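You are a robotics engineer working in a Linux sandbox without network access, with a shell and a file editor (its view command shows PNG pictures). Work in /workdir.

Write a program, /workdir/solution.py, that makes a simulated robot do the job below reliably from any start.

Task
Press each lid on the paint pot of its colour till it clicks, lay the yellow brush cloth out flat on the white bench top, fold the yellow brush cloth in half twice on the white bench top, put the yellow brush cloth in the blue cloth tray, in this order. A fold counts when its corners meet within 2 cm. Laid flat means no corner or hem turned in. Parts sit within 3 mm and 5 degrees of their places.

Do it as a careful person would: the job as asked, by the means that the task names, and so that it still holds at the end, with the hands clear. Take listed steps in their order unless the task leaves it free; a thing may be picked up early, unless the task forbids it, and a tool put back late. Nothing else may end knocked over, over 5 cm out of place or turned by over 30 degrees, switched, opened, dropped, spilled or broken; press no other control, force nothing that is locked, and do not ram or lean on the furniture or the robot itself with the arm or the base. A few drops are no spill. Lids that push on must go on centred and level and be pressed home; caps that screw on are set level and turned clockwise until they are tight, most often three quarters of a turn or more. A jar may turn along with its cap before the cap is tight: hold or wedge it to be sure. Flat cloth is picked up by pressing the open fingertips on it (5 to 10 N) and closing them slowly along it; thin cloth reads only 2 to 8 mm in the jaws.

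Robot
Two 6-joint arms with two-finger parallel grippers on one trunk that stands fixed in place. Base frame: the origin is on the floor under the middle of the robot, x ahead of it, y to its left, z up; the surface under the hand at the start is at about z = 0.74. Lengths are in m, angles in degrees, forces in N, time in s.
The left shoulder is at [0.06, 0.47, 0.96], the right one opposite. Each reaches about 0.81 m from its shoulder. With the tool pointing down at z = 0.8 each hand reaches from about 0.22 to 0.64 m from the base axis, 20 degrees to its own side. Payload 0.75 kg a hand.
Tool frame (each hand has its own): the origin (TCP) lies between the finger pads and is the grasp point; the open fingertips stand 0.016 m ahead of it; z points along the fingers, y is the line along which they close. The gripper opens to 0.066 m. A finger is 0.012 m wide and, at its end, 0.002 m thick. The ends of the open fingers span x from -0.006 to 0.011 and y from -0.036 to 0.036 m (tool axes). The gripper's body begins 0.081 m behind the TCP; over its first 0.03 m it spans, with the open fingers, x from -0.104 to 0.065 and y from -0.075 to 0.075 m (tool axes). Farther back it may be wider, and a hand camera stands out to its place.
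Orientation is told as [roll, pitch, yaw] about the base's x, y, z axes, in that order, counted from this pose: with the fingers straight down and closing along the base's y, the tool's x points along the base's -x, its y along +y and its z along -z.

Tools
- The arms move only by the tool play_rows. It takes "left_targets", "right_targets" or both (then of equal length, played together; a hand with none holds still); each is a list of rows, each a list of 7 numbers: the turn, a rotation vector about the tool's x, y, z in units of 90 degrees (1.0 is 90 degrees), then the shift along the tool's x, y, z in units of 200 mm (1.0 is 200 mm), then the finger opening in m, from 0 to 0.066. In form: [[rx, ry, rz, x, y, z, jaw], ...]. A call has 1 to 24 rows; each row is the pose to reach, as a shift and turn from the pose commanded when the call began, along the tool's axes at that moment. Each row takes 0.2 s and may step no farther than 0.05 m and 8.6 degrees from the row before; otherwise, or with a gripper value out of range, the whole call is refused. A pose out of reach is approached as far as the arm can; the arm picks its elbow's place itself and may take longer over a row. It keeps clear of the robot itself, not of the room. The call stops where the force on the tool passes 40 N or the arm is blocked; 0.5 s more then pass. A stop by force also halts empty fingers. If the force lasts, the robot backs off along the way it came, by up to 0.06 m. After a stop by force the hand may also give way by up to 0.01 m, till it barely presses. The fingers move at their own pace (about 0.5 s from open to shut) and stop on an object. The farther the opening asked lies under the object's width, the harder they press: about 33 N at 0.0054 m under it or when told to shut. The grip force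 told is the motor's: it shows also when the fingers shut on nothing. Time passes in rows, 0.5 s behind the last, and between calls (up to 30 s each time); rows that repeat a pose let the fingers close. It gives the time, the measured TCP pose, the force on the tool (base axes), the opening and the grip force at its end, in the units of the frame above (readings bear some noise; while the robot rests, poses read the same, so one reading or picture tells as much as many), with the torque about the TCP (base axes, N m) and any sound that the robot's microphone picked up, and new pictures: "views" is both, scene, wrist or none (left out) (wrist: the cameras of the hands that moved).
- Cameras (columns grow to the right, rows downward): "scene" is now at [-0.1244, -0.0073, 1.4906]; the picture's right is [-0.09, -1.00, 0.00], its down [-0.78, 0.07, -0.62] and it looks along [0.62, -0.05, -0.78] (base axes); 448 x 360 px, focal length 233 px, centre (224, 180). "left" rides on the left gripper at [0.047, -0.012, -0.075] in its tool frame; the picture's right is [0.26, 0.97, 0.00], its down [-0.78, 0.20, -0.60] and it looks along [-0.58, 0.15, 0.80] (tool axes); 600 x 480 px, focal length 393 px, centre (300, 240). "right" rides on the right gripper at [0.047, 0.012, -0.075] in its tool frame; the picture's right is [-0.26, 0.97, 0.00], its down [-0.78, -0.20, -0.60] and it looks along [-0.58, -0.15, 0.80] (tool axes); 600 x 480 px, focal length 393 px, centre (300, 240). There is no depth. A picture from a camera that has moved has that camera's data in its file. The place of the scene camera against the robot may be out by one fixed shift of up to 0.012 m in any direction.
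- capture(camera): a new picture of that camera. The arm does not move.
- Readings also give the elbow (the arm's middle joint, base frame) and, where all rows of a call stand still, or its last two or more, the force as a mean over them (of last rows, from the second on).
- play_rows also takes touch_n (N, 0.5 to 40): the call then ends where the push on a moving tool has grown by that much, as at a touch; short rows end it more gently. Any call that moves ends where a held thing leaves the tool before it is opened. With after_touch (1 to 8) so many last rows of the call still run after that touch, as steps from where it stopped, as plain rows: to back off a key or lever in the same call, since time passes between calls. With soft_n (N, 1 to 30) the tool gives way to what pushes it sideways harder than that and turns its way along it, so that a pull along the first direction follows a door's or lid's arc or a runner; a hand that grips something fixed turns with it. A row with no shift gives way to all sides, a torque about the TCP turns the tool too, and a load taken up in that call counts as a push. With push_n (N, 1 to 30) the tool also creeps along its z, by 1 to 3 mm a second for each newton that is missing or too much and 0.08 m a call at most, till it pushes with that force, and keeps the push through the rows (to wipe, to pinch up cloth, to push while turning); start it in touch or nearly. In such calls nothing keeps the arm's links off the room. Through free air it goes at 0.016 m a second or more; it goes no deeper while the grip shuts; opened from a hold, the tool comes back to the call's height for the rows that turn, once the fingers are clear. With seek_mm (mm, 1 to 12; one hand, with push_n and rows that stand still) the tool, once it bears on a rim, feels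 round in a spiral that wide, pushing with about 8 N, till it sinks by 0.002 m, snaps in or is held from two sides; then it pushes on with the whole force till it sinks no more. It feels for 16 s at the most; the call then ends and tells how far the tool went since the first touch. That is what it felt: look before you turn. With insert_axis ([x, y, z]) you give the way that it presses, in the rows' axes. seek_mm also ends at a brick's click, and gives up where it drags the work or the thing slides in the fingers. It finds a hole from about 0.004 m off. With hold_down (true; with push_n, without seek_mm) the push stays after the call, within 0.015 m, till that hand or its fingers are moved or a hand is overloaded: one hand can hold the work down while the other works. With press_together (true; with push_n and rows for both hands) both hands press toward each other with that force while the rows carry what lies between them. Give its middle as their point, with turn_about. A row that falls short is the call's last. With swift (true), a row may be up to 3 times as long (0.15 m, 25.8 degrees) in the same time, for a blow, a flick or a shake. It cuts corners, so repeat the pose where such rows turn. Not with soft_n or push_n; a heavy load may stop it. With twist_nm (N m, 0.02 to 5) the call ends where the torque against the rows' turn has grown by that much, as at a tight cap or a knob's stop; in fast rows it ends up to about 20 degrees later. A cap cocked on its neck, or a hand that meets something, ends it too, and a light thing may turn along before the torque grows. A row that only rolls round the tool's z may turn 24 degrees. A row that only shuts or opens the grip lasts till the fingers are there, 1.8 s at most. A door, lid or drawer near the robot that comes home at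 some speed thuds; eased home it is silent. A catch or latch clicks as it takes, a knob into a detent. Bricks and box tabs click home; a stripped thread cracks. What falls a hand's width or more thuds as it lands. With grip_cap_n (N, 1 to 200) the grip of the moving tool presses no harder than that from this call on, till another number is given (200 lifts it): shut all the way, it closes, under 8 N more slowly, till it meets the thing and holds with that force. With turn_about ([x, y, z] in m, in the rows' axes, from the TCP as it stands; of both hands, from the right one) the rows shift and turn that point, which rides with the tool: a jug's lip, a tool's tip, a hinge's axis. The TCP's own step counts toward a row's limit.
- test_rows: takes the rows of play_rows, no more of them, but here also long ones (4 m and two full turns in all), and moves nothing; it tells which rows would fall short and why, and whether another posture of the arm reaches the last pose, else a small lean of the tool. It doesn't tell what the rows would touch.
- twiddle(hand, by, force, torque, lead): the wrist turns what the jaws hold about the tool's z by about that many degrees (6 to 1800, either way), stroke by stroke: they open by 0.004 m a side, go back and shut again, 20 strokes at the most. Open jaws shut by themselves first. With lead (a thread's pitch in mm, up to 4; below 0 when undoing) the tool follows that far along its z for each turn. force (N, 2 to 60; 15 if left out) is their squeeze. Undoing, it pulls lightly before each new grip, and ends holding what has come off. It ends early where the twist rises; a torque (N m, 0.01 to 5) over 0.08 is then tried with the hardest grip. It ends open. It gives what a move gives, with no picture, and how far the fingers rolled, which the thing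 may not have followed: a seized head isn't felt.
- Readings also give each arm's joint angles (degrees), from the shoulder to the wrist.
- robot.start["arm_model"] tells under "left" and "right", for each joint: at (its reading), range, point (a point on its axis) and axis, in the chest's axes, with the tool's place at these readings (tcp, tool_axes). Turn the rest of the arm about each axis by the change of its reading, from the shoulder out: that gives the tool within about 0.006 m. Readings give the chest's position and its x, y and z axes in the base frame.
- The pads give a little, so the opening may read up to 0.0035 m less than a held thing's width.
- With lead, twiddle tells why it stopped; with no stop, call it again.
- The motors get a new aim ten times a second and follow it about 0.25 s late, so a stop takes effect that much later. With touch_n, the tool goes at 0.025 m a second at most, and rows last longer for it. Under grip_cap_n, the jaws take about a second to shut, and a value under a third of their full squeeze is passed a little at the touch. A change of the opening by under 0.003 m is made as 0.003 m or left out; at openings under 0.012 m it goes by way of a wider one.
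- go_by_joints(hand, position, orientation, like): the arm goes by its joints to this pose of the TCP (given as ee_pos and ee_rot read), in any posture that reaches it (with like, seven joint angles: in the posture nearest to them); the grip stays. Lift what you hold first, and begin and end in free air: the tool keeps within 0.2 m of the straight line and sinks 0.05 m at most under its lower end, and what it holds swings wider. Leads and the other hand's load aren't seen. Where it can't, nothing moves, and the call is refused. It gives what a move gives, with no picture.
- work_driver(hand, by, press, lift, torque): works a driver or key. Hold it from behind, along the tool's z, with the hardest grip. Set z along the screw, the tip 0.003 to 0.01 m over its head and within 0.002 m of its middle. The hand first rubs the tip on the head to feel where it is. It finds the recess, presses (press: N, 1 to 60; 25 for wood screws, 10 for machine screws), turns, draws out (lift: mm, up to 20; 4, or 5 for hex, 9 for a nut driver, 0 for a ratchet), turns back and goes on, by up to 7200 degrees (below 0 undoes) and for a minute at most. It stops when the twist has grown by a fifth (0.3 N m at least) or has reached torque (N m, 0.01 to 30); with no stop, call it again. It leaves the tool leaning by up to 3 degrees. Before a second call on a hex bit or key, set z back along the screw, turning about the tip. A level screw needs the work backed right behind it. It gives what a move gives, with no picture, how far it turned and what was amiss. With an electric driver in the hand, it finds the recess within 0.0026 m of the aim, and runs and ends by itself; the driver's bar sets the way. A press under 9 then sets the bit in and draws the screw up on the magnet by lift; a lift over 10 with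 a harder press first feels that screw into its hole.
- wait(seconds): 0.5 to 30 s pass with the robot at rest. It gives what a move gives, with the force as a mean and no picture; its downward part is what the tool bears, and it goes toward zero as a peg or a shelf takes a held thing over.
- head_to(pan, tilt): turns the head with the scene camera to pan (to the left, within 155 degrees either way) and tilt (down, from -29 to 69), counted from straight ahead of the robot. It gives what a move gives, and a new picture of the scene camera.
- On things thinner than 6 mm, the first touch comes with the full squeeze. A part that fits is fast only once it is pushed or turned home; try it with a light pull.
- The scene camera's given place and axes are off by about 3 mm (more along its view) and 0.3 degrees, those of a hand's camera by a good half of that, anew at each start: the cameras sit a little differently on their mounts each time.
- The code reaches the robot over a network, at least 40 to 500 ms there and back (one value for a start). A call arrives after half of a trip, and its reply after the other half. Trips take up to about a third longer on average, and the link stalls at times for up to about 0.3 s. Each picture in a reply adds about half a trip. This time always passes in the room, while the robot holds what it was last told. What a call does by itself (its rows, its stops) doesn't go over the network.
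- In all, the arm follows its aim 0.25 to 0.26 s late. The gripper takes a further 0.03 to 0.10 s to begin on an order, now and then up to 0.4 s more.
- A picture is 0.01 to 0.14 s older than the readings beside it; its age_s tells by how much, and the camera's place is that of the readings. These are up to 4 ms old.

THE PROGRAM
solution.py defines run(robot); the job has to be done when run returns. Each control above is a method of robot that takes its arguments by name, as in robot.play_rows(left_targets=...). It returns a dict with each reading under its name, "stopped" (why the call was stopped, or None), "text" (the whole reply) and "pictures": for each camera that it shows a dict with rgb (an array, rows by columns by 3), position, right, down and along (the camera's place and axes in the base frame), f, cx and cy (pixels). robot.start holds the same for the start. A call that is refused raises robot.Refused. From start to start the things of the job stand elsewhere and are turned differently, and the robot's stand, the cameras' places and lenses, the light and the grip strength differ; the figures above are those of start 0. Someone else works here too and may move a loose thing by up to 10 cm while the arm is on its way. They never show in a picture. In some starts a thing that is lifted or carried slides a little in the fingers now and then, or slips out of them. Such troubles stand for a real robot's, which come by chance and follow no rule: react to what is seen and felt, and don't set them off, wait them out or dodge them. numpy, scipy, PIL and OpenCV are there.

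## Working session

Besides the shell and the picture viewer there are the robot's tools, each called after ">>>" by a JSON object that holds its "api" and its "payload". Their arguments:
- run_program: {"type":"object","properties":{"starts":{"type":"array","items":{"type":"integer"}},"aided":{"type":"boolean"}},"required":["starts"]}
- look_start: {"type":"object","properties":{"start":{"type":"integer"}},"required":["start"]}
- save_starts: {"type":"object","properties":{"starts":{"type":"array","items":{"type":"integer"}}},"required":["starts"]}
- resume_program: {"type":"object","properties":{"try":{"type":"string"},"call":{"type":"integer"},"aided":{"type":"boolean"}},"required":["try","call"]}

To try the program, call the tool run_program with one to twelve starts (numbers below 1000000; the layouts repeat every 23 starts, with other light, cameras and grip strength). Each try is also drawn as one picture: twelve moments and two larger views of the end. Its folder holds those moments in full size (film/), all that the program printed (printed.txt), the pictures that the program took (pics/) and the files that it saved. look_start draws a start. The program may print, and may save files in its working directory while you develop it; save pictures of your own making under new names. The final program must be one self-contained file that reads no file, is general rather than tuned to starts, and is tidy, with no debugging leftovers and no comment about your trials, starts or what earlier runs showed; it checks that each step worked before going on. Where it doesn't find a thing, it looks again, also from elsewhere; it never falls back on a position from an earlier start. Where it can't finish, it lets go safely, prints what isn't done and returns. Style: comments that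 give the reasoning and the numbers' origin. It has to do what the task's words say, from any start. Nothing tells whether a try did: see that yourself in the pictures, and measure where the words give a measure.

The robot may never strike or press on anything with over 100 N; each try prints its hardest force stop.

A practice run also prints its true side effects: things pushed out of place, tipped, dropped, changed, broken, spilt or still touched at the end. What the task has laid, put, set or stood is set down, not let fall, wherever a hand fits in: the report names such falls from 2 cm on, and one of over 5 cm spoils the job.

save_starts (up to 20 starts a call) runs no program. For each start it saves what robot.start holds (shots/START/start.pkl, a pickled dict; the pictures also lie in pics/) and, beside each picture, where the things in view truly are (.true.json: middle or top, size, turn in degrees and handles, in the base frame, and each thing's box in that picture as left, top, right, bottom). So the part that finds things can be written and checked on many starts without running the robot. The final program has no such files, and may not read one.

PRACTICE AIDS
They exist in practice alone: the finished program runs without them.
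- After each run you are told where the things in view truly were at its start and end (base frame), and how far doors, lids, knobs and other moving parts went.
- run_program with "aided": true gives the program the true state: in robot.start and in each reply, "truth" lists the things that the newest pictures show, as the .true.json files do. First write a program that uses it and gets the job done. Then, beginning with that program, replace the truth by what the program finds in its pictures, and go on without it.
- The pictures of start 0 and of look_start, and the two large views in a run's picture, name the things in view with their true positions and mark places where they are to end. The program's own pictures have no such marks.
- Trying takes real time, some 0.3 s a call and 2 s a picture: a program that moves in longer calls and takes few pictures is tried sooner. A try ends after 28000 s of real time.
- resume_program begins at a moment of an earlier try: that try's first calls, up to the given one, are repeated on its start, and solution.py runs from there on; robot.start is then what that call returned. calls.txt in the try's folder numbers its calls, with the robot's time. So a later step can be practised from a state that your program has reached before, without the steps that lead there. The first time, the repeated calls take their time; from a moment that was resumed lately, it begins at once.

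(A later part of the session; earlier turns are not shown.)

```bash
cd /workdir; wc -l src/*.py; cat src/80_fold.py
```

```text
   200 src/00_head.py
   359 src/10_arm.py
   145 src/20_calib.py
   185 src/30_round.py
   208 src/40_lids.py
    94 src/50_see.py
    84 src/52_outline.py
   163 src/55_hold.py
   166 src/57_room.py
   222 src/60_unfold.py
   154 src/70_flat.py
   211 src/80_fold.py
    48 src/90_run.py
  2239 total


# ---------------------------------------------------------------- folding, and into the tray

FOLD_EDGE = 0.28   # x of the first fold
PIN = 0.042        # this much cloth doubles up cleanly between the jaws
EDGE_FORCE = 12.0
INSET = 0.02       # from a corner to the fingers; a longer end flops over
SWEEP_JAW = 0.036
K_INSET = 0.02
STAGGER = 0.006
DOCK = 0.34
TOW_INSET = 0.04
TOW_PINS = (0.032, 0.038, 0.044)
TOW_HEIGHT = 0.022


def take_edge(rig, edges, layers, lean=0, pins=(PIN, PIN - 0.005, PIN + 0.005)):
    """At each of {arm: (point of an edge, way into the cloth)} one fingertip pins the cloth, and the other
    comes down outside it and shoves the edge up against the first. That takes all layers, and a known length."""
    thickness = LAYER * (layers - 1)   # the wrist gives by one layer's
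    for pin in pins:
        pin, holds = pin + thickness, {}
        opening = pin + 0.012
        for arm, (point, inward) in edges.items():
            position, axes = grip_along(arm, point + (pin - opening / 2) * inward, inward, leans=range(lean, 45, 5))
            holds[arm] = position + thickness / 2 * UP, turn(thickness / opening * np.cross(inward, UP)) @ axes
        pinch(rig, holds, EDGE_FORCE, opening, {arm: inward for arm, (_, inward) in edges.items()})
        # Jaws that stay wide on a single layer have jammed on cloth that lies across them, and would lose it.
        if all(holding(arm, 0.001) and arm.width < (0.007 if layers == 1 else 0.0135) for arm in edges):
            return pin
        rig.move({arm: [Way(*holds[arm], opening)] for arm in edges}, speed=0.06)
    raise Setback("an edge escapes the fingers")


def between(arm, first, second, share):
    """The axes this share of the way from those of one pose to those of another."""
    numbers = (1 - share) * arm.as_numbers(*first, 0, 0) + share * arm.as_numbers(*second, 0, 0)
    return turn(numbers[3:6]) @ turn(numbers[6] * UP) @ FINGERS_DOWN


def lay_edge(rig, places, path):
    """Carry the held edge to {arm: (point, axes)}, by a path of (share of the way, height)."""
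    ways = {}
    for arm, (point, axes) in places.items():
        start, end = arm.aimed, (on_bench(point, axes), axes)
        ways[arm] = [Way(at_height(start[0] + share * (end[0] - start[0]), end[0][2] + height),
                         between(arm, start, end, share)) for share, height in path]
    rig.move(ways, speed=0.08)
    rig.settle(*places, within=0.002)
    still_held(*places)


def rear_finger(arm, point, axes, way, height):
    """The waypoint that has the rear one of the opened fingertips `height` over `point`, slanted like a chisel."""
    axes = arm.leaned_to_reach(point + (SWEEP_JAW / 2 + 0.01) * way, turn(np.radians(12) * np.cross(way, UP)) @ axes)
    if axes is None:
        raise Setback("the cloth is out of reach")
    forward = axes[:, 1] * np.sign(axes[:, 1] @ way)
    return Way(on_bench(point, axes) + SWEEP_JAW / 2 * forward + (height - 0.001) * UP, axes, SWEEP_JAW)


def roll_out(rig, places, way, layers):
    """Let go of a carried edge. It is curled back on itself, so the finger behind it stays low and rolls it out."""
    height = layers * LAYER + 0.003

    def sweep(*distances, **options):
        rig.move({arm: [rear_finger(arm, point + distance * way, axes, way, height) for distance in distances]
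                  for arm, (point, axes) in places.items()}, speed=0.04, **options)
    sweep(0.0)
    rig.settle(*places)
    sweep(0.03, 0.05)
    rig.move({arm: [Way(arm.aimed[0] + 0.04 * UP)] for arm in places}, speed=0.08)


def iron(rig, places, way, layers):
    """The cloth keeps a crease, and a corner that was pinched stands up. So at each of {arm: (corner, axes)}
    the shut fingertips stroke along the side hem onto the corner, and press it flat."""
    ways = {}
    for arm, (corner, axes) in places.items():
        path = [Way(on_bench(corner - back * way, axes) + (layers * LAYER + height) * UP, axes, 0.004)
                for back, height in ((0.042, 0.04), (0.042, 0.008), (0.025, 0.003), (0.011, 0.001), (0.011, -0.002))]
        ways[arm] = path + [Way(push=-5 * UP), Way(push=0 * UP), Way(path[-1].position + 0.05 * UP)]
    rig.move({arm: path[:1] for arm, path in ways.items()}, speed=0.1)
    rig.settle(*places)
    rig.move({arm: path[1:] for arm, path in ways.items()}, speed=0.04)


def far_corners(rig, lane):
    """With the near hem lifted, each hand sees the far corner of the other side past its shut fingers."""
    rig.wait()
    corners = {}
    for arm in rig.arms:
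        guess = np.array([FOLD_EDGE + LONG / 2, lane + arm.sign * SHORT / 2, BENCH_Z])
        window = (abs(PLAN.everywhere() - guess) < 0.075).all(-1)
        points = spots(largest(cloth_plan([rig.look(rig.other(arm))], lead=0.2)[0] & window))
        if len(points) < 100:
            raise Setback("a corner isn't where it was")
        corners[arm] = tip_of(points, unit(AHEAD + arm.sign * LEFT))[0] + 0.003 * (AHEAD + arm.sign * LEFT)
    return corners


def take_hem(rig, outline, layers, insets, **options):
    """Take the near edge by both ends. Returns the length that is doubled up, and the hands' stance."""
    along = unit(outline.corner(-1, 1) - outline.corner(-1, -1))
    points = {arm: outline.corner(-1, arm.sign) - arm.sign * inset * along for arm, inset in zip(rig.arms, insets)}
    apart = norm(points[rig.left] - points[rig.right])
    lean = int(np.interp(apart, [0.12, 0.17, 0.2], [30, 20, 15]))   # keeps the hands' bodies 1 cm apart
    pin = take_edge(rig, {arm: (point, np.cross(along, UP)) for arm, point in points.items()}, layers, lean, **options)
    return pin, apart, lean


def facing_along(stance, way):
    return turned(stance, turn(np.radians(bearing(way)) * UP))


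def lay_hem(rig, middle, way, stance, path, layers, pin, insets):
    """Carry the held edge over, so that the fingers are on either side of `middle`, let go of it,
    and iron the corners that lie {arm: inset} beside the fingers."""
    places = {arm: (middle + offset, axes) for arm, (offset, axes) in facing_along(stance, way).items()}
    lay_edge(rig, places, path)
    roll_out(rig, places, way, layers)
    iron(rig, {arm: (places[arm][0] + pin * way + arm.sign * (inset - 0.004) * np.cross(UP, way), places[arm][1])
               for arm, inset in insets.items()}, way, layers)


def fold_first(rig, outline, lane):
    """Fold the near end onto the far one. Returns the new outline."""
    pin, apart, lean = take_hem(rig, outline, 1, (INSET, INSET))
    # Lifting the hem this high draws the far one in to where the packet is to end.
    lead(rig, *(([FOLD_EDGE + ahead, lane, BENCH_Z + height], abreast(rig, apart, inward))
                for ahead, height, inward in ((0.005, 0.07, 15), (-0.005, 0.145, 20), (-0.007, 0.24, 28))), speed=0.08)
    corners = far_corners(rig, lane)
    far, way = (corners[rig.left] + corners[rig.right]) / 2, np.cross(unit(corners[rig.left] - corners[rig.right]), UP)
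    # The hem goes over low, so that the fold forms behind its place and is rolled forward. One that
    # forms ahead of it stays there and leaves the top too long.
    lead(rig, (far - (LONG / 2 + 0.01) * way + 0.15 * UP, facing_along(abreast(rig, apart, 20), way)), speed=0.08)
    lay_hem(rig, far - (pin - 0.003) * way + STAGGER * np.cross(UP, way), way, abreast(rig, apart, lean),
            [(0.17, 0.12), (0.47, 0.098), (0.75, 0.058), (0.91, 0.025), (1, 0.007)], 2, pin, dict.fromkeys(rig.arms, INSET))
    return look_at_cloth(rig, lane)


def check_fold(outline, size, seams):
    """A top layer that is 2 cm too long or too short makes the packet 1 cm longer, and one that is turned back shows."""
    excess = outline.size - size
    if excess.max() > 0.0065 or excess.min() < -0.01 or outline.seams() > seams:
        raise Setback("the corners of a fold don't meet")


def twirl(rig, stations):
    """Slide and turn the packet under the open fingertips of the right hand, through stations of (middle, angle)."""
    arm = rig.right
    park(rig, rig.left)
    for yaw in (0, 90, -90):
        path = [next(grips(arm, middle, [yaw + angle]), None) for middle, angle in stations]
        if all(path):
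            return drag(rig, {arm: path}, 6.0, OPEN)
    raise Setback("the cloth is out of reach")


def turn_half_fold(rig, outline, room):
    """Turn the packet to the right, which brings a short edge to the hands. It ends as far left as there is
    room and 3 degrees short of a quarter turn, for the left hand's reach. Returns the new outline."""
    stations = []
    for share, angle in zip(np.linspace(0, 1, 7), np.linspace(outline.yaw, -87, 7)):
        reach = abs(np.array([heading(angle), heading(angle + 90)]).T) @ outline.size / 2
        goal = np.array([NEAR_EDGE - 0.005 + reach[0], min(room.left - 0.012 + 0.008 * share, 0.095) - reach[1], BENCH_Z])
        stations.append((outline.middle + min(3 * share, 1) * (goal - outline.middle), angle))
    twirl(rig, stations)
    return look_at_cloth(rig, room.lane)


def fold_second(rig, outline, lane):
    """Fold the near edge onto the far one once more, minding the right end, where the four corners meet."""
    pin, apart, lean = take_hem(rig, outline, 2, (0.022, K_INSET))
    along = unit(outline.corner(1, 1) - outline.corner(1, -1))
    way = np.cross(along, UP)
    middle = outline.corner(1, -1) + (K_INSET + apart / 2 + 0.005) * along - (pin + 0.005) * way
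    lay_hem(rig, middle, way, abreast(rig, apart, lean),
            [(0.1, 0.045), (0.3, 0.085), (0.52, 0.1), (0.75, 0.08), (0.93, 0.045), (1, 0.012)], 4, pin, {rig.right: K_INSET})
    return look_at_cloth(rig, lane)


def dock_tray(rig, outline, room):
    """Only in the lane do both hands reach the tray. So the packet is slid out to arm's length, and
    the tray is set crosswise in front of its second fold. Returns the new outline."""
    dock = np.array([DOCK, room.lane + 0.015, BENCH_Z])
    goal = dock + (TRAY_SIZE[0] / 2 + 0.035 + SHORT / 4) * AHEAD
    twirl(rig, list(zip(np.linspace(outline.middle, goal, 3), np.linspace(outline.yaw, 0, 3))))
    room.tray.bring_to(rig, dock, -90)
    park(rig, rig.right)
    return look_at_cloth(rig, room.lane)


def put_in_tray(rig, outline, room):
    """Tow the packet over the rim by its second fold, which holds all four layers together. Hung
    from one hand it would droop at both sides, and its layers would slide on each other."""
    tray, way = room.tray, heading(room.tray.yaw + 90)
    pin, apart, lean = take_hem(rig, outline, 4, (TOW_INSET, TOW_INSET), pins=TOW_PINS)
    start = (rig.left.aimed[0] + rig.right.aimed[0]) / 2
    # It ends 1 cm past the middle, so that the trailing hems are sure to drop off the rim.
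    end = tray.middle + (pin - SHORT / 4 - 0.01) * way
    stance = facing_along(abreast(rig, apart, lean), way)
    lead(rig, (at_height(start - 0.02 * way, TRAY_RIM + TOW_HEIGHT), stance),
         (at_height(end + 0.07 * way, TRAY_RIM + TOW_HEIGHT), stance),
         (at_height(end + 0.025 * way, TRAY_FLOOR + 0.016), stance), (at_height(end, TRAY_FLOOR + 0.012), stance), speed=0.06)
    still_held(*rig.arms)
    # The jaws open toward the fold, and let that lie down.
    rig.move({arm: [Way(arm.aimed[0] - 0.015 * way, jaw=0.034), Way(arm.aimed[0] - 0.015 * way + 0.06 * UP)]
              for arm in rig.arms}, speed=0.04)
    return look_at_cloth(rig, room.lane)
```

```bash
cd /workdir; cat src/90_run.py; cat dev/x30.py; cat dev/T.py; cat build.sh
```

```text
# ---------------------------------------------------------------- the job

STEPS = ("lids pressed on the pots", "cloth laid flat", "cloth folded twice", "cloth put in the tray")
TIME_LIMIT = 3000   # s; one go at the cloth takes about 400


def do_cloth(rig, room, done):
    """Whatever goes wrong with the cloth, the remedy is to spread it out afresh."""
    for attempt in itertools.count():
        layered = len(done) > 1
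        del done[1:]
        try:
            room.clear(rig)
            outline = spread(rig, room, attempt, layered)
            done.append(STEPS[1])
            outline = fold_first(rig, outline, room.lane)
            check_fold(outline, (LONG / 2 - 0.002, SHORT + 0.002), 80)
            outline = fold_second(rig, turn_half_fold(rig, outline, room), room.lane)
            check_fold(outline, (SHORT / 2 + 0.002, LONG / 2), 400)
            done.append(STEPS[2])
            put_in_tray(rig, dock_tray(rig, outline, room), room)
            return done.append(STEPS[3])
        except Setback:
            if rig.reply["t"] > TIME_LIMIT or attempt == 20:
                raise
            put_down(rig, room.lane)


def run(robot):
    rig, room, done = Rig(robot), None, []
    try:
        calibrate(rig)
        lids, pots, pictures = uncover_pots(rig)
        close_pots(rig, lids, pots)
        done.append(STEPS[0])
        room = Room(pots, board_edge(rig, pictures))
        do_cloth(rig, room, done)
    except (Setback, robot.Refused) as trouble:
        print(f"Not done: {', '.join(STEPS[len(done):])} ({trouble}).")
    put_down(rig, room.lane if room else 0.0)
    if room:
        try:
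            room.restore(rig)
        except (Setback, robot.Refused) as trouble:
            print(f"Not done: strip and tray slid back to their places ({trouble}).")
        put_down(rig, room.lane)
trace('')
def again(rig):
    room=truth_room(rig); o=look_at_cloth(rig,room.lane); t=PX.truth['cloth tray']
    room.tray=Tray.__new__(Tray); room.tray.middle=np.array(t['top']); room.tray.yaw=wrap(t['yaw']-90+30,180)-30; room.tray.home=np.array([.457,-.447,.74]),-26
    F.update(I=list(np.argsort(own()[:,2]+[.02,.002,.001,0])),stage=2,rot=o.yaw-90); note('begin',look=False); return room,o
LEAN=25
def jaws_at(arm,lower,way,slant,jaw,push=None):
    axes=turn(np.radians(90-slant)*np.cross(way,UP))@turn(np.radians(bearing(way))*UP)@side_on(arm,LEAN)
    return Way(lower-np.interp(-axes[2,0],[-.1,.1],[-.006,.011])*axes[:,0]+jaw/2*axes[:,1]*np.sign(axes[:,1]@way),axes,jaw,push)
def scoop(rig,noses,way):
    a,j=T['a'],T['j']; z=BENCH_Z+.0025
    rig.move({arm:[jaws_at(arm,at_height(p-.005*way,.86),way,a,j)] for arm,p in noses.items()})
    rig.move({arm:[jaws_at(arm,at_height(p-.005*way,z+.012),way,a,j)] for arm,p in noses.items()}); rig.settle(*noses,within=.0015)
    rig.move({arm:[jaws_at(arm,at_height(p-.005*way,z),way,a,j),Way(push=-T['f']*UP),jaws_at(arm,at_height(p+T['d']*way,z),way,a,j)] for arm,p in noses.items()},speed=.03)
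    note('under',noses)
    n=int(round(j/.005))
    rig.move({arm:[jaws_at(arm,at_height(p+(T['d']+T['adv']*k/n)*way,z),way,a+(T.get('a2',a)-a)*k/n,j*(1-k/n)) for k in range(1,n+1)] for arm,p in noses.items()})
    rig.move({arm:[Way(push=0*UP),Way(arm.aimed[0]+.012*UP)] for arm in noses},speed=.04)
    say('SCOOP',T,[round(a.width*1000,1) for a in noses]); note('scooped',noses)
def main(robot):
    rig=resumed(robot); room,o=again(rig); tray=room.tray
    if tray.middle[0]>.335:
        twirl(rig,list(zip(np.linspace(o.middle,[.58,-.07,BENCH_Z],3),np.linspace(o.yaw,0,3))))
        tray.slide(rig,np.array([.325,-.07,BENCH_Z]),-90); park(rig,rig.right); say('DOCKED'); o=look_at_cloth(rig,room.lane)
    along=unit(o.corner(-1,1)-o.corner(-1,-1)); way=np.cross(along,UP); mid=(o.corner(-1,1)+o.corner(-1,-1))/2
    scoop(rig,{arm:mid+arm.sign*.07*along for arm in rig.arms},way)
    if min(a.width for a in rig.arms)<T.get('least',.006): return
    s=(rig.left.aimed[0]+rig.right.aimed[0])/2; way=heading(tray.yaw+90); along=np.cross(UP,way); end=tray.middle-.06*way; a=T.get('a2',T['a'])
    def go(*st): rig.move({arm:[jaws_at(arm,at_height(p+arm.sign*.07*along,z),way,al,0.) for p,z,al in st] for arm in rig.arms},speed=.06)
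    go((s-.02*way,TRAY_RIM+.012,a),(end+.12*way,TRAY_RIM+.012,a+5)); note('tow1')
    go((end+.05*way,TRAY_FLOOR+.016,72),(end,TRAY_FLOOR+.01,85)); note('tow2'); say([round(a.width*1000,1) for a in rig.arms])
    rig.move({arm:[Way(arm.aimed[0]+.004*way,jaw=.026),Way(arm.aimed[0]+.004*way+.06*UP)] for arm in rig.arms},speed=.04); note('opened')
    look_at_cloth(rig,room.lane)
T=dict(a=52,a2=58,j=.05,f=3,d=.012,adv=.008)
#!/bin/bash
# build.sh final | build.sh dev/xN.py [more files]
cd /workdir
if [ "$1" = final ]; then cat src/*.py > solution.py; else cat src/*.py dev/proxy.py dev/state.py "$@" > solution.py; fi
cat src/*.py > dev/sol.py; python3 -m py_compile solution.py; date
```

```bash
cd /workdir; cat src/00_head.py src/10_arm.py
```

```text
"""Lids on the paint pots; brush cloth spread, folded twice and put in its tray."""
import itertools
import re
from contextlib import suppress

import cv2
import numpy as np
from scipy import ndimage

BENCH_Z = 0.74    # height of the bench top, from the robot's description
TIP = 0.016       # the fingertips stand this far ahead of the TCP
OPEN = 0.066      # widest opening of the jaws
UP = np.array([0.0, 0.0, 1.0])
FINGERS_DOWN = np.diag([-1.0, 1.0, -1.0])   # tool axes at roll = pitch = yaw = 0


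class Setback(Exception):
    """An attempt at a step has failed; the message says why."""


# ---------------------------------------------------------------- geometry

def norm(v):
    return np.linalg.norm(v, axis=-1)


def unit(v):
    v = np.asarray(v, float)
    return v / np.maximum(norm(v), 1e-12)[..., None]


def turn(vector):
    """Rotation matrix of a rotation vector (radians)."""
    return cv2.Rodrigues(np.asarray(vector, float))[0]


def turn_vector(matrix):
    """Rotation vector of a matrix; unlike OpenCV's it is exact for tiny angles too."""
    skew = (matrix - matrix.T)[[2, 0, 1], [1, 2, 0]] / 2
    sine, cosine = norm(skew), (np.trace(matrix) - 1) / 2
    if cosine < -0.99:
        return cv2.Rodrigues(matrix)[0].ravel()
    return skew if sine < 1e-9 else skew * np.arctan2(sine, cosine) / sine


def heading(degrees):
    """Level unit vector at this angle from the base's x."""
    return np.array([np.cos(np.radians(degrees)), np.sin(np.radians(degrees)), 0.0])


def bearing(v):
    return float(np.degrees(np.arctan2(v[1], v[0])))


def wrap(degrees, period=360):
    return (degrees + period / 2) % period - period / 2


def at_height(point, z):
    return np.array([point[0], point[1], z])


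def tool_axes(yaw=0.0, tilt=0.0, toward=0.0):
    """Fingers down, closing across the bearing `yaw` (the way the hand's camera
    looks), then leaned by `tilt` so that they point out to the bearing `toward`."""
    return turn(np.radians(tilt) * heading(toward - 90)) @ turn(np.radians(yaw) * UP) @ FINGERS_DOWN


def lean_and_yaw(axes):
    """Split tool axes into the level rotation vector that leans the fingers, and the yaw."""
    across = np.cross(-UP, axes[:, 2])
    lean = unit(across) * np.arctan2(norm(across), -axes[2, 2])
    return lean, bearing(-(turn(-lean) @ axes)[:, 0])


def axes_from_reading(angles):
    roll, pitch, yaw = np.radians(angles)
    return turn([0, 0, yaw]) @ turn([0, pitch, 0]) @ turn([roll, 0, 0]) @ FINGERS_DOWN


def reading_from_axes(axes):
    m = axes @ FINGERS_DOWN
    return np.degrees([np.arctan2(m[2, 1], m[2, 2]), -np.arcsin(m[2, 0]), np.arctan2(m[1, 0], m[0, 0])])


def blur(image, sigma):
    return cv2.GaussianBlur(image, (0, 0), sigma)


def disc(radius):
    size = 2 * int(round(radius)) + 1
    return cv2.getStructuringElement(cv2.MORPH_ELLIPSE, (size, size))


def grow(mask, radius):
    return cv2.dilate(mask.astype(np.uint8), disc(radius)) > 0


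def shrink(mask, radius):
    return cv2.erode(mask.astype(np.uint8), disc(radius)) > 0


class Grid:
    """A plan of the bench: rows run along x, columns along y, `step` metres apart."""

    def __init__(self, x0, x1, y0, y1, step):
        self.origin, self.step = np.array([x0, y0]), step
        self.shape = (int((x1 - x0) / step), int((y1 - y0) / step))

    def cells(self, points):
        """(column, row) of points."""
        return ((np.asarray(points)[..., :2] - self.origin) / self.step)[..., ::-1]

    def points(self, cells, z=BENCH_Z):
        xy = np.asarray(cells, float)[..., ::-1] * self.step + self.origin
        return np.concatenate([xy, np.full(xy.shape[:-1] + (1,), z)], -1)

    def everywhere(self, z=BENCH_Z):
        return self.points(np.indices(self.shape)[::-1].transpose(1, 2, 0), z)

    def read(self, image, points, outside=0.0):
        cells = self.cells(points)
        return ndimage.map_coordinates(np.asarray(image, np.float32), [cells[..., 1], cells[..., 0]],
                                       order=1, cval=outside)


def once(method):
    """Keep what a method without arguments returns."""
    def kept(self):
        known = self.__dict__.setdefault("known", {})
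        if method not in known:
            known[method] = method(self)
        return known[method]
    return kept


class Picture:
    """A picture with its camera's place and axes (right, down, along) in the base frame."""

    def __init__(self, data, arm=None):
        self.rgb = np.asarray(data["rgb"])
        self.focal = data["f"]
        self.centre = np.array([data["cx"], data["cy"]]) - 0.5
        self.told = (np.array(data["position"], float), np.array([data["right"], data["down"], data["along"]]).T)
        self.position, self.axes = self.told
        self.arm = arm
        if arm is not None:
            self.joints, self.width = arm.q.copy(), arm.width
            self.correct(arm.error)

    def correct(self, error):
        """Move a hand camera from where it was read to where it is, given the arm's errors."""
        read_tcp, read_axes = self.arm.forward(self.joints)
        self.tip, self.tool = self.arm.true_pose(self.joints, error)
        self.position = self.tip + self.tool @ (read_axes.T @ (self.told[0] - read_tcp) + error[11:14] - TIP * UP)
        self.axes = self.tool @ turn(error[14:17]) @ read_axes.T @ self.told[1]

    def pixels(self, points):
        local = (points - self.position) @ self.axes
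        return local[..., :2] / np.maximum(local[..., 2:], 1e-3) * self.focal + self.centre

    def rays(self, pixels):
        flat = (np.asarray(pixels, float) - self.centre) / self.focal
        return np.concatenate([flat, np.ones(flat.shape[:-1] + (1,))], -1) @ self.axes.T

    def on_level(self, pixels, z=BENCH_Z):
        """Where the rays through these pixels meet the height z."""
        rays = self.rays(pixels)
        return self.position + rays * (z - self.position[2]) / np.minimum(rays[..., 2:], -1e-3)

    def from_above(self, image, grid, z=BENCH_Z):
        """`image` (of this picture's size) as a plan of the level z; 0 where it shows nothing."""
        pixels = self.pixels(grid.everywhere(z)).astype(np.float32)
        return cv2.remap(np.asarray(image, np.float32), pixels.clip(-9, 9999), None, cv2.INTER_LINEAR)

    @once
    def smooth(self):
        return blur(self.rgb.astype(np.float32), 0.7)

    @once
    def hidden(self):
        """1 where the hand's own open fingers are in the way."""
        if self.arm is None or self.width < OPEN / 2:
            return np.zeros(self.rgb.shape[:2], np.float32)
        return self.arm.fingers.astype(np.float32)

    @once
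    def balanced(self):
        """Colours as shares of the bench's white, which takes out exposure and colour cast.
        The bench fills the brightest part of every picture that is used."""
        image = self.rgb.astype(np.float32)
        least = blur(image, 1.5).min(2)
        low, high = np.percentile(least, [80, 97])
        return image / image[(least >= low) & (least <= high)].mean(0).clip(1)

    def tinted(self):
        """Colours freed of the camera's cast alone; this also serves where no bench is in view."""
        if self.arm is None:
            return self.balanced()
        return self.rgb.astype(np.float32) / self.arm.white


# ---------------------------------------------------------------- the arms

JOINTS = [0, 1, 3, 4, 5, 6]   # of the seven that are listed, the third doesn't move
UPPER_ARM, FOREARM, HAND = 0.306, 0.3, 0.2   # lengths from arm_model; the hand's is wrist to TCP
# Corners of the gripper's body from the fingertips, in tool axes, as described.
BODY = np.array([[x, y, -0.081 - TIP] for x in (-0.104, 0.065) for y in (-0.075, 0.075)])
# The hand as balls (x, y, z from the fingertips in tool axes, radius), taken from pictures of it:
# fingers, their rail, the camera, the box opposite, and the wrist.
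BALLS = np.array([[0, 0, -0.035, 0.028], [0.003, 0, -0.07, 0.04], [0, -0.055, -0.105, 0.028], [0, 0.055, -0.105, 0.028],
                  [0.052, 0, -0.1, 0.018], [-0.085, 0, -0.135, 0.033], [-0.01, 0, -0.13, 0.04], [0, 0, -0.18, 0.035],
                  [0, 0, -0.225, 0.04]])
ROBOT_FRONT, ROBOT_FRONT_TOP = 0.185, 0.94   # test_rows keeps those corners ahead of this x, up to this z
# How the soft joints answer, measured as command minus reading on the resting arm:
STIFFNESS = np.array([43.0, 265.0, 227.0, 10.0, 37.0, 10.4])   # N m per radian
FRICTION = np.radians([0.24, 0.65, 0.44, 0.0, 0.08, 0.3])      # lag behind the last movement
SAG = np.radians([0.0, 2.36, 1.7, 0.0, 6.0, 0.0])              # per metre of the hand's lever
# Spread of the errors in the readings: six joint zeros, shift (3) and lean (2) of the
# arm's foot, shift (3) and turn (3) of the camera on its mount. They follow the
# description: tool 2 to 6 degrees and some mm off, cameras about 2 mm and 0.2 degrees.
ERROR_SPREAD = np.r_[np.radians([1.5, 0.7, 0.9, 4, 3, 4]), 0.005, 0.005, 0.003, np.radians([0.3, 0.3]),
                     [0.0015] * 3, np.radians([0.2] * 3)]


def balls(position, axes):
    return position + BALLS[:, :3] @ axes.T


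def gap(first, second):
    """The room between two hands at these poses."""
    return (norm(balls(*first)[:, None] - balls(*second)) - BALLS[:, 3] - BALLS[:, 3:]).min()


class Arm:
    """One arm's kinematics and state. Joint vectors are motor readings in radians;
    poses are true ones, of the point between the fingertips, unless they come from forward()."""

    def __init__(self, side, start):
        model, chest = start["arm_model"][side], np.array(start["chest position"])
        self.side = side
        self.sign = 1 if side == "left" else -1
        self.at = np.radians(model["at"])[JOINTS]
        self.limits = np.radians(model["range"])[JOINTS]
        self.joint_axes = unit(np.array(model["axis"])[JOINTS])
        self.joint_points = np.array(model["point"])[JOINTS] + chest
        self.tcp = np.array(model["tcp"]) + chest
        self.tool = turn(turn_vector(np.array(model["tool_axes"]).T @ FINGERS_DOWN)) @ FINGERS_DOWN
        self.shoulder = self.joint_points[1]
        self.error = np.zeros(len(ERROR_SPREAD))
        self.read(start)
        self.aim = self.q.copy()             # joints that the arm is meant to stand at
        self.command = self.forward(self.q)  # the pose that the next rows count from
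        self.jaw = OPEN                      # opening asked for
        self.push = np.zeros(3)              # force that the tool is meant to press with
        self.white = self.fingers = None     # its camera's white, and the pixels of the open fingers

    def chain(self, q):
        """Each joint's axis and point, and the tool's pose, at joint angles q."""
        rotation, shift, axes, points = np.eye(3), np.zeros(3), [], []
        for axis, point, angle in zip(self.joint_axes, self.joint_points, q - self.at):
            axes.append(rotation @ axis)
            points.append(rotation @ point + shift)
            step = turn(axes[-1] * angle)
            rotation, shift = step @ rotation, step @ (shift - points[-1]) + points[-1]
        return np.array(axes), np.array(points), rotation @ self.tcp + shift, rotation @ self.tool

    def forward(self, q):
        return self.chain(q)[2:]

    def inverse(self, position, axes, q):
        """Joints near q that give this pose (Newton's method), or None."""
        for _ in range(25):
            joint_axes, points, tcp, tool = self.chain(q)
            miss = np.r_[position - tcp, turn_vector(axes @ tool.T)]
            if norm(miss) < 1e-5:
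                return q
            jacobian = np.hstack([np.cross(joint_axes, tcp - points), joint_axes]).T
            step = np.linalg.solve(jacobian.T @ jacobian + 1e-7 * np.eye(6), jacobian.T @ miss)
            q = q + step * min(1.0, 0.6 / max(abs(step)))
        return None

    def true_pose(self, q, error=None):
        error = self.error if error is None else error
        position, axes = self.forward(q + error[:6])
        lean = turn([error[9], error[10], 0])
        return self.shoulder + error[6:9] + lean @ (position + TIP * axes[:, 2] - self.shoulder), lean @ axes

    def joints_for(self, position, axes, near=None):
        """Readings at which the tool truly has this pose, or None if it is out of reach."""
        lean = turn([self.error[9], self.error[10], 0])
        position = self.shoulder + lean.T @ (position - self.shoulder - self.error[6:9])
        axes = lean.T @ axes
        position = position - TIP * axes[:, 2]
        wrist = position - HAND * axes[:, 2] - self.shoulder
        if norm(wrist) > UPPER_ARM + FOREARM - 0.004:
            return None
        if near is None:
            way = self.sign * bearing(wrist)
            near = np.radians([-way, 20, 80, 0, 70, wrap(self.sign * bearing(axes[:, 1]) - self.sign * 90 - way)])
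        q = self.inverse(position, axes, near + self.error[:6])
        if q is None:
            return None
        q = q - self.error[:6]
        room = np.radians(2)   # left for the sag and friction allowances
        return q if np.all((q > self.limits[:, 0] + room) & (q < self.limits[:, 1] - room)) else None

    def reaches(self, position, fingers):
        """Whether the tips can be at `position` with the fingers along these directions, short of a
        straight elbow, with the upper arm within 77 degrees of upright (its stop is at 81) and the
        wrist bent by less than 115 (its stop is at 126)."""
        wrist = position - (HAND + TIP) * fingers - self.shoulder - self.error[6:9]
        span = norm(wrist)
        bend = np.arccos(np.clip((UPPER_ARM ** 2 + span ** 2 - FOREARM ** 2) / (2 * UPPER_ARM * span), -1, 1))
        slope = np.arctan2(norm(wrist[..., :2]), wrist[..., 2])
        along = (unit(wrist[..., :2]) * fingers[..., :2]).sum(-1) * np.sin(slope + bend) + fingers[..., 2] * np.cos(slope + bend)
        return (span < 0.595) & (slope - bend < np.radians(77)) & (along > np.cos(np.radians(115)))

    def can(self, position, axes):
        """Whether the hand can take this pose, with its body clear of the robot's own, the wrist's
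        roll short of its stops, and the wrist bent: rows can't lead through a straight one."""
        body = position + BODY @ axes.T
        clear = np.all((body[:, 0] > ROBOT_FRONT) | (body[:, 2] > ROBOT_FRONT_TOP))
        rolled = abs(wrap(lean_and_yaw(axes)[1] - self.outward(position)))
        if not (clear and rolled < 150 and self.reaches(position, axes[:, 2])):
            return False
        q = self.joints_for(position, axes)
        return q is not None and q[4] > np.radians(14)

    def leaned_to_reach(self, position, axes):
        """`axes` leaned outward by the least that brings `position` within reach, or None."""
        pivot, fingers = heading(self.outward(position) - 90), axes[:, 2]
        angles = np.radians(np.arange(0, 90, 0.5))[:, None]
        leaned = (fingers * np.cos(angles) + np.cross(pivot, fingers) * np.sin(angles)
                  + pivot * (pivot @ fingers) * (1 - np.cos(angles)))
        fine = self.reaches(position, leaned)
        return turn(pivot * angles[fine.argmax()]) @ axes if fine.any() else None

    def command_for(self, q, moving=0.0, push=np.zeros(3)):
        """The pose to ask for so that the soft joints end up at q, pressing with `push`."""
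        axes, points, tcp, tool = self.chain(q)
        weight = np.cross(tcp - 0.14 * tool[:, 2] - points, -UP)
        pressing = np.cross(tcp + TIP * tool[:, 2] - points, push)
        return self.forward(q - SAG * (axes * weight).sum(1) + FRICTION * moving
                            + (axes * pressing).sum(1) / STIFFNESS)

    def as_numbers(self, position, axes, jaw, push, before=None):
        """Position (3), lean (3), yaw, jaw and push (3) in one vector that can be interpolated.
        The yaw is kept within half a turn of the arm's own bearing, as the wrist's roll is."""
        numbers = np.zeros(11) if before is None else before.copy()
        for part, value in ((slice(0, 3), position), (7, jaw), (slice(8, 11), push)):
            if value is not None:
                numbers[part] = value
        if axes is not None:
            numbers[3:6], yaw = lean_and_yaw(axes)
            numbers[6] = np.radians(self.outward(numbers) + wrap(yaw - self.outward(numbers)))
        return numbers

    def read(self, reply):
        key = self.side + "_"
        # The pose is told more finely than the joints are.
        told = np.radians(reply[key + "joint angles"])[JOINTS]
        fine = self.inverse(np.array(reply[key + "ee_pos"]), axes_from_reading(reply[key + "ee_rot"]), told)
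        self.q = fine if fine is not None and max(abs(fine - told)) < 0.05 else told
        self.width = reply[key + "width"]
        self.force = np.array(reply.get(key + "mean force", reply[key + "force"]))

    @property
    def position(self):
        return self.true_pose(self.q)[0]

    @property
    def axes(self):
        return self.true_pose(self.q)[1]

    @property
    def aimed(self):
        return self.true_pose(self.aim)

    def outward(self, point):
        """Bearing of a point as seen from the shoulder."""
        return bearing(np.asarray(point)[:2] - self.shoulder[:2])


class Way:
    """A waypoint; what is left out stays as it was."""

    def __init__(self, position=None, axes=None, jaw=None, push=None):
        self.position, self.axes, self.jaw, self.push = position, axes, jaw, push


class Rig:
    """The robot, moved and read in true base coordinates."""

    def __init__(self, robot):
        self.robot = robot
        self.left, self.right = self.arms = [Arm(side, robot.start) for side in ("left", "right")]
        self.reply = robot.start
        self.heard = ""

    def other(self, arm):
        return self.right if arm is self.left else self.left

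    def take(self, reply):
        self.reply = reply
        self.heard += str(reply.get("heard", ""))
        for arm in self.arms:
            arm.read(reply)
        return reply

    def wait(self, seconds=0.5):
        self.take(self.robot.wait(seconds=seconds))

    def look(self, arm=None):
        """A picture from this arm's camera, or from the scene camera."""
        name = arm.side if arm else "scene"
        return Picture(self.robot.capture(camera=name)["pictures"][name], arm)

    def swing(self, arm, position, axes):
        """Go by the joints, through free air. This also tells exactly what is commanded."""
        position = np.asarray(position, float)
        axes = arm.leaned_to_reach(position, axes)
        q = None if axes is None else arm.joints_for(position, axes)
        if q is None:
            raise Setback("a pose is out of reach")
        self.swing_to(arm, q, 2)

    def keep_apart(self, paths):
        """The robot lets its hands run into each other, so their paths ({arm: joints}) are checked here."""
        steps = max(map(len, paths.values()))
        poses = [[arm.aimed] + [arm.true_pose(q) for q in paths[arm]] if arm in paths else [arm.aimed] * (steps + 1)
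                 for arm in self.arms]
        gaps = [gap(*pair) for pair in zip(*poses)]
        if min(gaps) < min(0.004, gaps[0] - 0.002):
            raise Setback("the hands would touch each other")

    def swing_to(self, arm, q, halvings):
        self.keep_apart({arm: np.linspace(arm.aim, q, 20)})
        command = arm.command_for(q)
        like = np.zeros(7)
        like[JOINTS] = np.degrees(q)
        try:
            self.take(self.robot.go_by_joints(hand=arm.side, position=command[0].tolist(),
                                              orientation=reading_from_axes(command[1]).tolist(), like=like.tolist()))
        except self.robot.Refused as refusal:
            if not halvings:
                raise Setback(str(refusal)) from refusal
            # A wide arc is refused for straying from the straight line; its halves stray less.
            self.swing_to(arm, (arm.aim + q) / 2, halvings - 1)
            self.swing_to(arm, q, halvings - 1)
        arm.aim, arm.command, arm.push = q, command, np.zeros(3)

    def move(self, ways, speed=0.15, **options):
        """Lead one or both arms ({arm: [Way, ...]}) along straight lines, in step with each
        other; a hand leans outward where it must to reach."""
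        rows = {arm: [] for arm in ways}
        joints = {arm: arm.aim for arm in ways}
        moving = {arm: np.zeros(6) for arm in ways}
        state = {arm: arm.as_numbers(*arm.aimed, arm.jaw, arm.push) for arm in ways}
        for leg in zip(*ways.values()):
            goal = {arm: arm.as_numbers(way.position, way.axes, way.jaw, way.push, state[arm])
                    for arm, way in zip(ways, leg)}
            change = np.abs([goal[arm] - state[arm] for arm in ways])
            # A row lasts 0.2 s. It turns by 6 degrees and adds 3 N at most; in slow moves the
            # jaws go 6 mm a row.
            count = int(np.ceil(max(norm(change[:, :3]).max() / (0.2 * speed), norm(change[:, 3:7]).max() / 0.105,
                                    change[:, 7].max() / 0.006 * (speed < 0.1), change[:, 8:].max() / 3, 0.5)))
            for arm in ways:
                for now in np.linspace(state[arm], goal[arm], count + 1)[1:]:
                    axes = arm.leaned_to_reach(now[:3], turn(now[3:6]) @ turn(now[6] * UP) @ FINGERS_DOWN)
                    q = None if axes is None else arm.joints_for(now[:3], axes, joints[arm])
                    if q is None:
                        raise Setback("a pose is out of reach")
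                    # Friction turns round within about 0.15 degrees of a joint's movement.
                    moving[arm] = np.clip(moving[arm] + (q - joints[arm]) / np.radians(0.15), -1, 1)
                    joints[arm] = q
                    rows[arm].append((arm.command_for(q, moving[arm], now[8:]), now[7], q, now[8:]))
            state = goal
        self.keep_apart({arm: [row[2] for row in played] for arm, played in rows.items()})
        # Let the arm catch up, then drop the friction allowance, or it would creep on.
        for arm, played in rows.items():
            _, jaw, q, push = played[-1]
            played += [played[-1], (arm.command_for(q, 0.0, push), jaw, q, push)]
        self.play(rows, **options)

    def play(self, rows, **options):
        """Play rows of (commanded pose, jaw, aimed joints, push), 24 to a call."""
        while any(rows.values()):
            rows = self.within_limits(rows, 3 if options.get("swift") else 1)
            targets = {}
            for arm, played in rows.items():
                origin, frame = arm.command
                targets[arm.side + "_targets"] = [
                    [*(turn_vector(frame.T @ axes) / (np.pi / 2)).tolist(),
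                     *(frame.T @ (position - origin) / 0.2).tolist(), float(np.clip(jaw, 0, OPEN))]
                    for (position, axes), jaw, _, _ in played[:24]]
            reply = self.take(self.robot.play_rows(**targets, **options))
            # A call also ends when the fingers lose touch with something. That is no reason to
            # stay there; what they hold is told by their opening afterwards.
            lost = re.search(r"row (\d+).*left the tool", reply["stopped"] or "")
            done = int(lost[1]) if lost else 24
            for arm, played in rows.items():
                arm.command, arm.jaw, arm.aim, arm.push = played[:done][-1]
                if reply["stopped"]:
                    arm.command = arm.forward(arm.q)
            if not lost and (reply["stopped"] or "out of reach" in reply["text"]):
                for arm in rows:
                    arm.aim, arm.command, arm.push = arm.q.copy(), arm.forward(arm.q), np.zeros(3)
                raise Setback(reply["stopped"] or "an arm couldn't follow its path")
            rows = {arm: played[min(done, len(played) - bool(lost)):] for arm, played in rows.items()}

    @staticmethod
    def within_limits(rows, factor):
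        """Split rows that would step farther than the 0.05 m and 8.6 degrees allowed."""
        out = {arm: [] for arm in rows}
        before = {arm: arm.command for arm in rows}
        for step in zip(*rows.values()):
            change = {arm: (row[0][0] - before[arm][0], turn_vector(before[arm][1].T @ row[0][1]))
                      for arm, row in zip(rows, step)}
            count = int(max(max(norm(shift) / 0.049, np.degrees(norm(twist)) / 8.4)
                            for shift, twist in change.values()) / factor) + 1
            for arm, row in zip(rows, step):
                (position, axes), (shift, twist) = before[arm], change[arm]
                out[arm] += [((position + shift * k / count, axes @ turn(twist * k / count)), *row[1:])
                             for k in range(1, count + 1)]
                before[arm] = row[0]
        return out

    def go(self, arm, position=None, axes=None, jaw=None, push=None, **options):
        self.move({arm: [Way(position, axes, jaw, push)]}, **options)

    def open(self, *arms):
        """Open the jaws where they are, whatever the pose."""
        self.play({arm: [(arm.command, OPEN, arm.aim, np.zeros(3))] * 3 for arm in arms})

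    def shift(self, arm, vector, **options):
        self.go(arm, arm.aimed[0] + np.asarray(vector), **options)

    def rise(self, arm, height, **options):
        if arm.aimed[0][2] < height - 0.001:
            self.go(arm, at_height(arm.aimed[0], height), **options)

    def travel(self, arm, position, axes, height, jaw=None, speed=0.15):
        """Up to `height` at least, across, and down to `position`."""
        start = arm.aimed[0]
        self.move({arm: [Way(at_height(start, max(height, start[2]))),
                                Way(at_height(position, max(height, position[2])), axes, jaw), Way(position)]}, speed)

    def settle(self, *arms, within=0.001):
        """Nudge joints that friction has left short of their aim."""
        for _ in range(3):
            if all(norm(arm.position - arm.aimed[0]) < within for arm in arms):
                return
            rows = {}
            for arm in arms:
                moving = np.clip((arm.aim - arm.q) / np.radians(0.12), -1.15, 1.15)
                rows[arm] = [(arm.command_for(arm.aim, share * moving), arm.jaw, arm.aim, np.zeros(3))
                             for share in (1, 1, 1, 0)]
            self.play(rows)
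```

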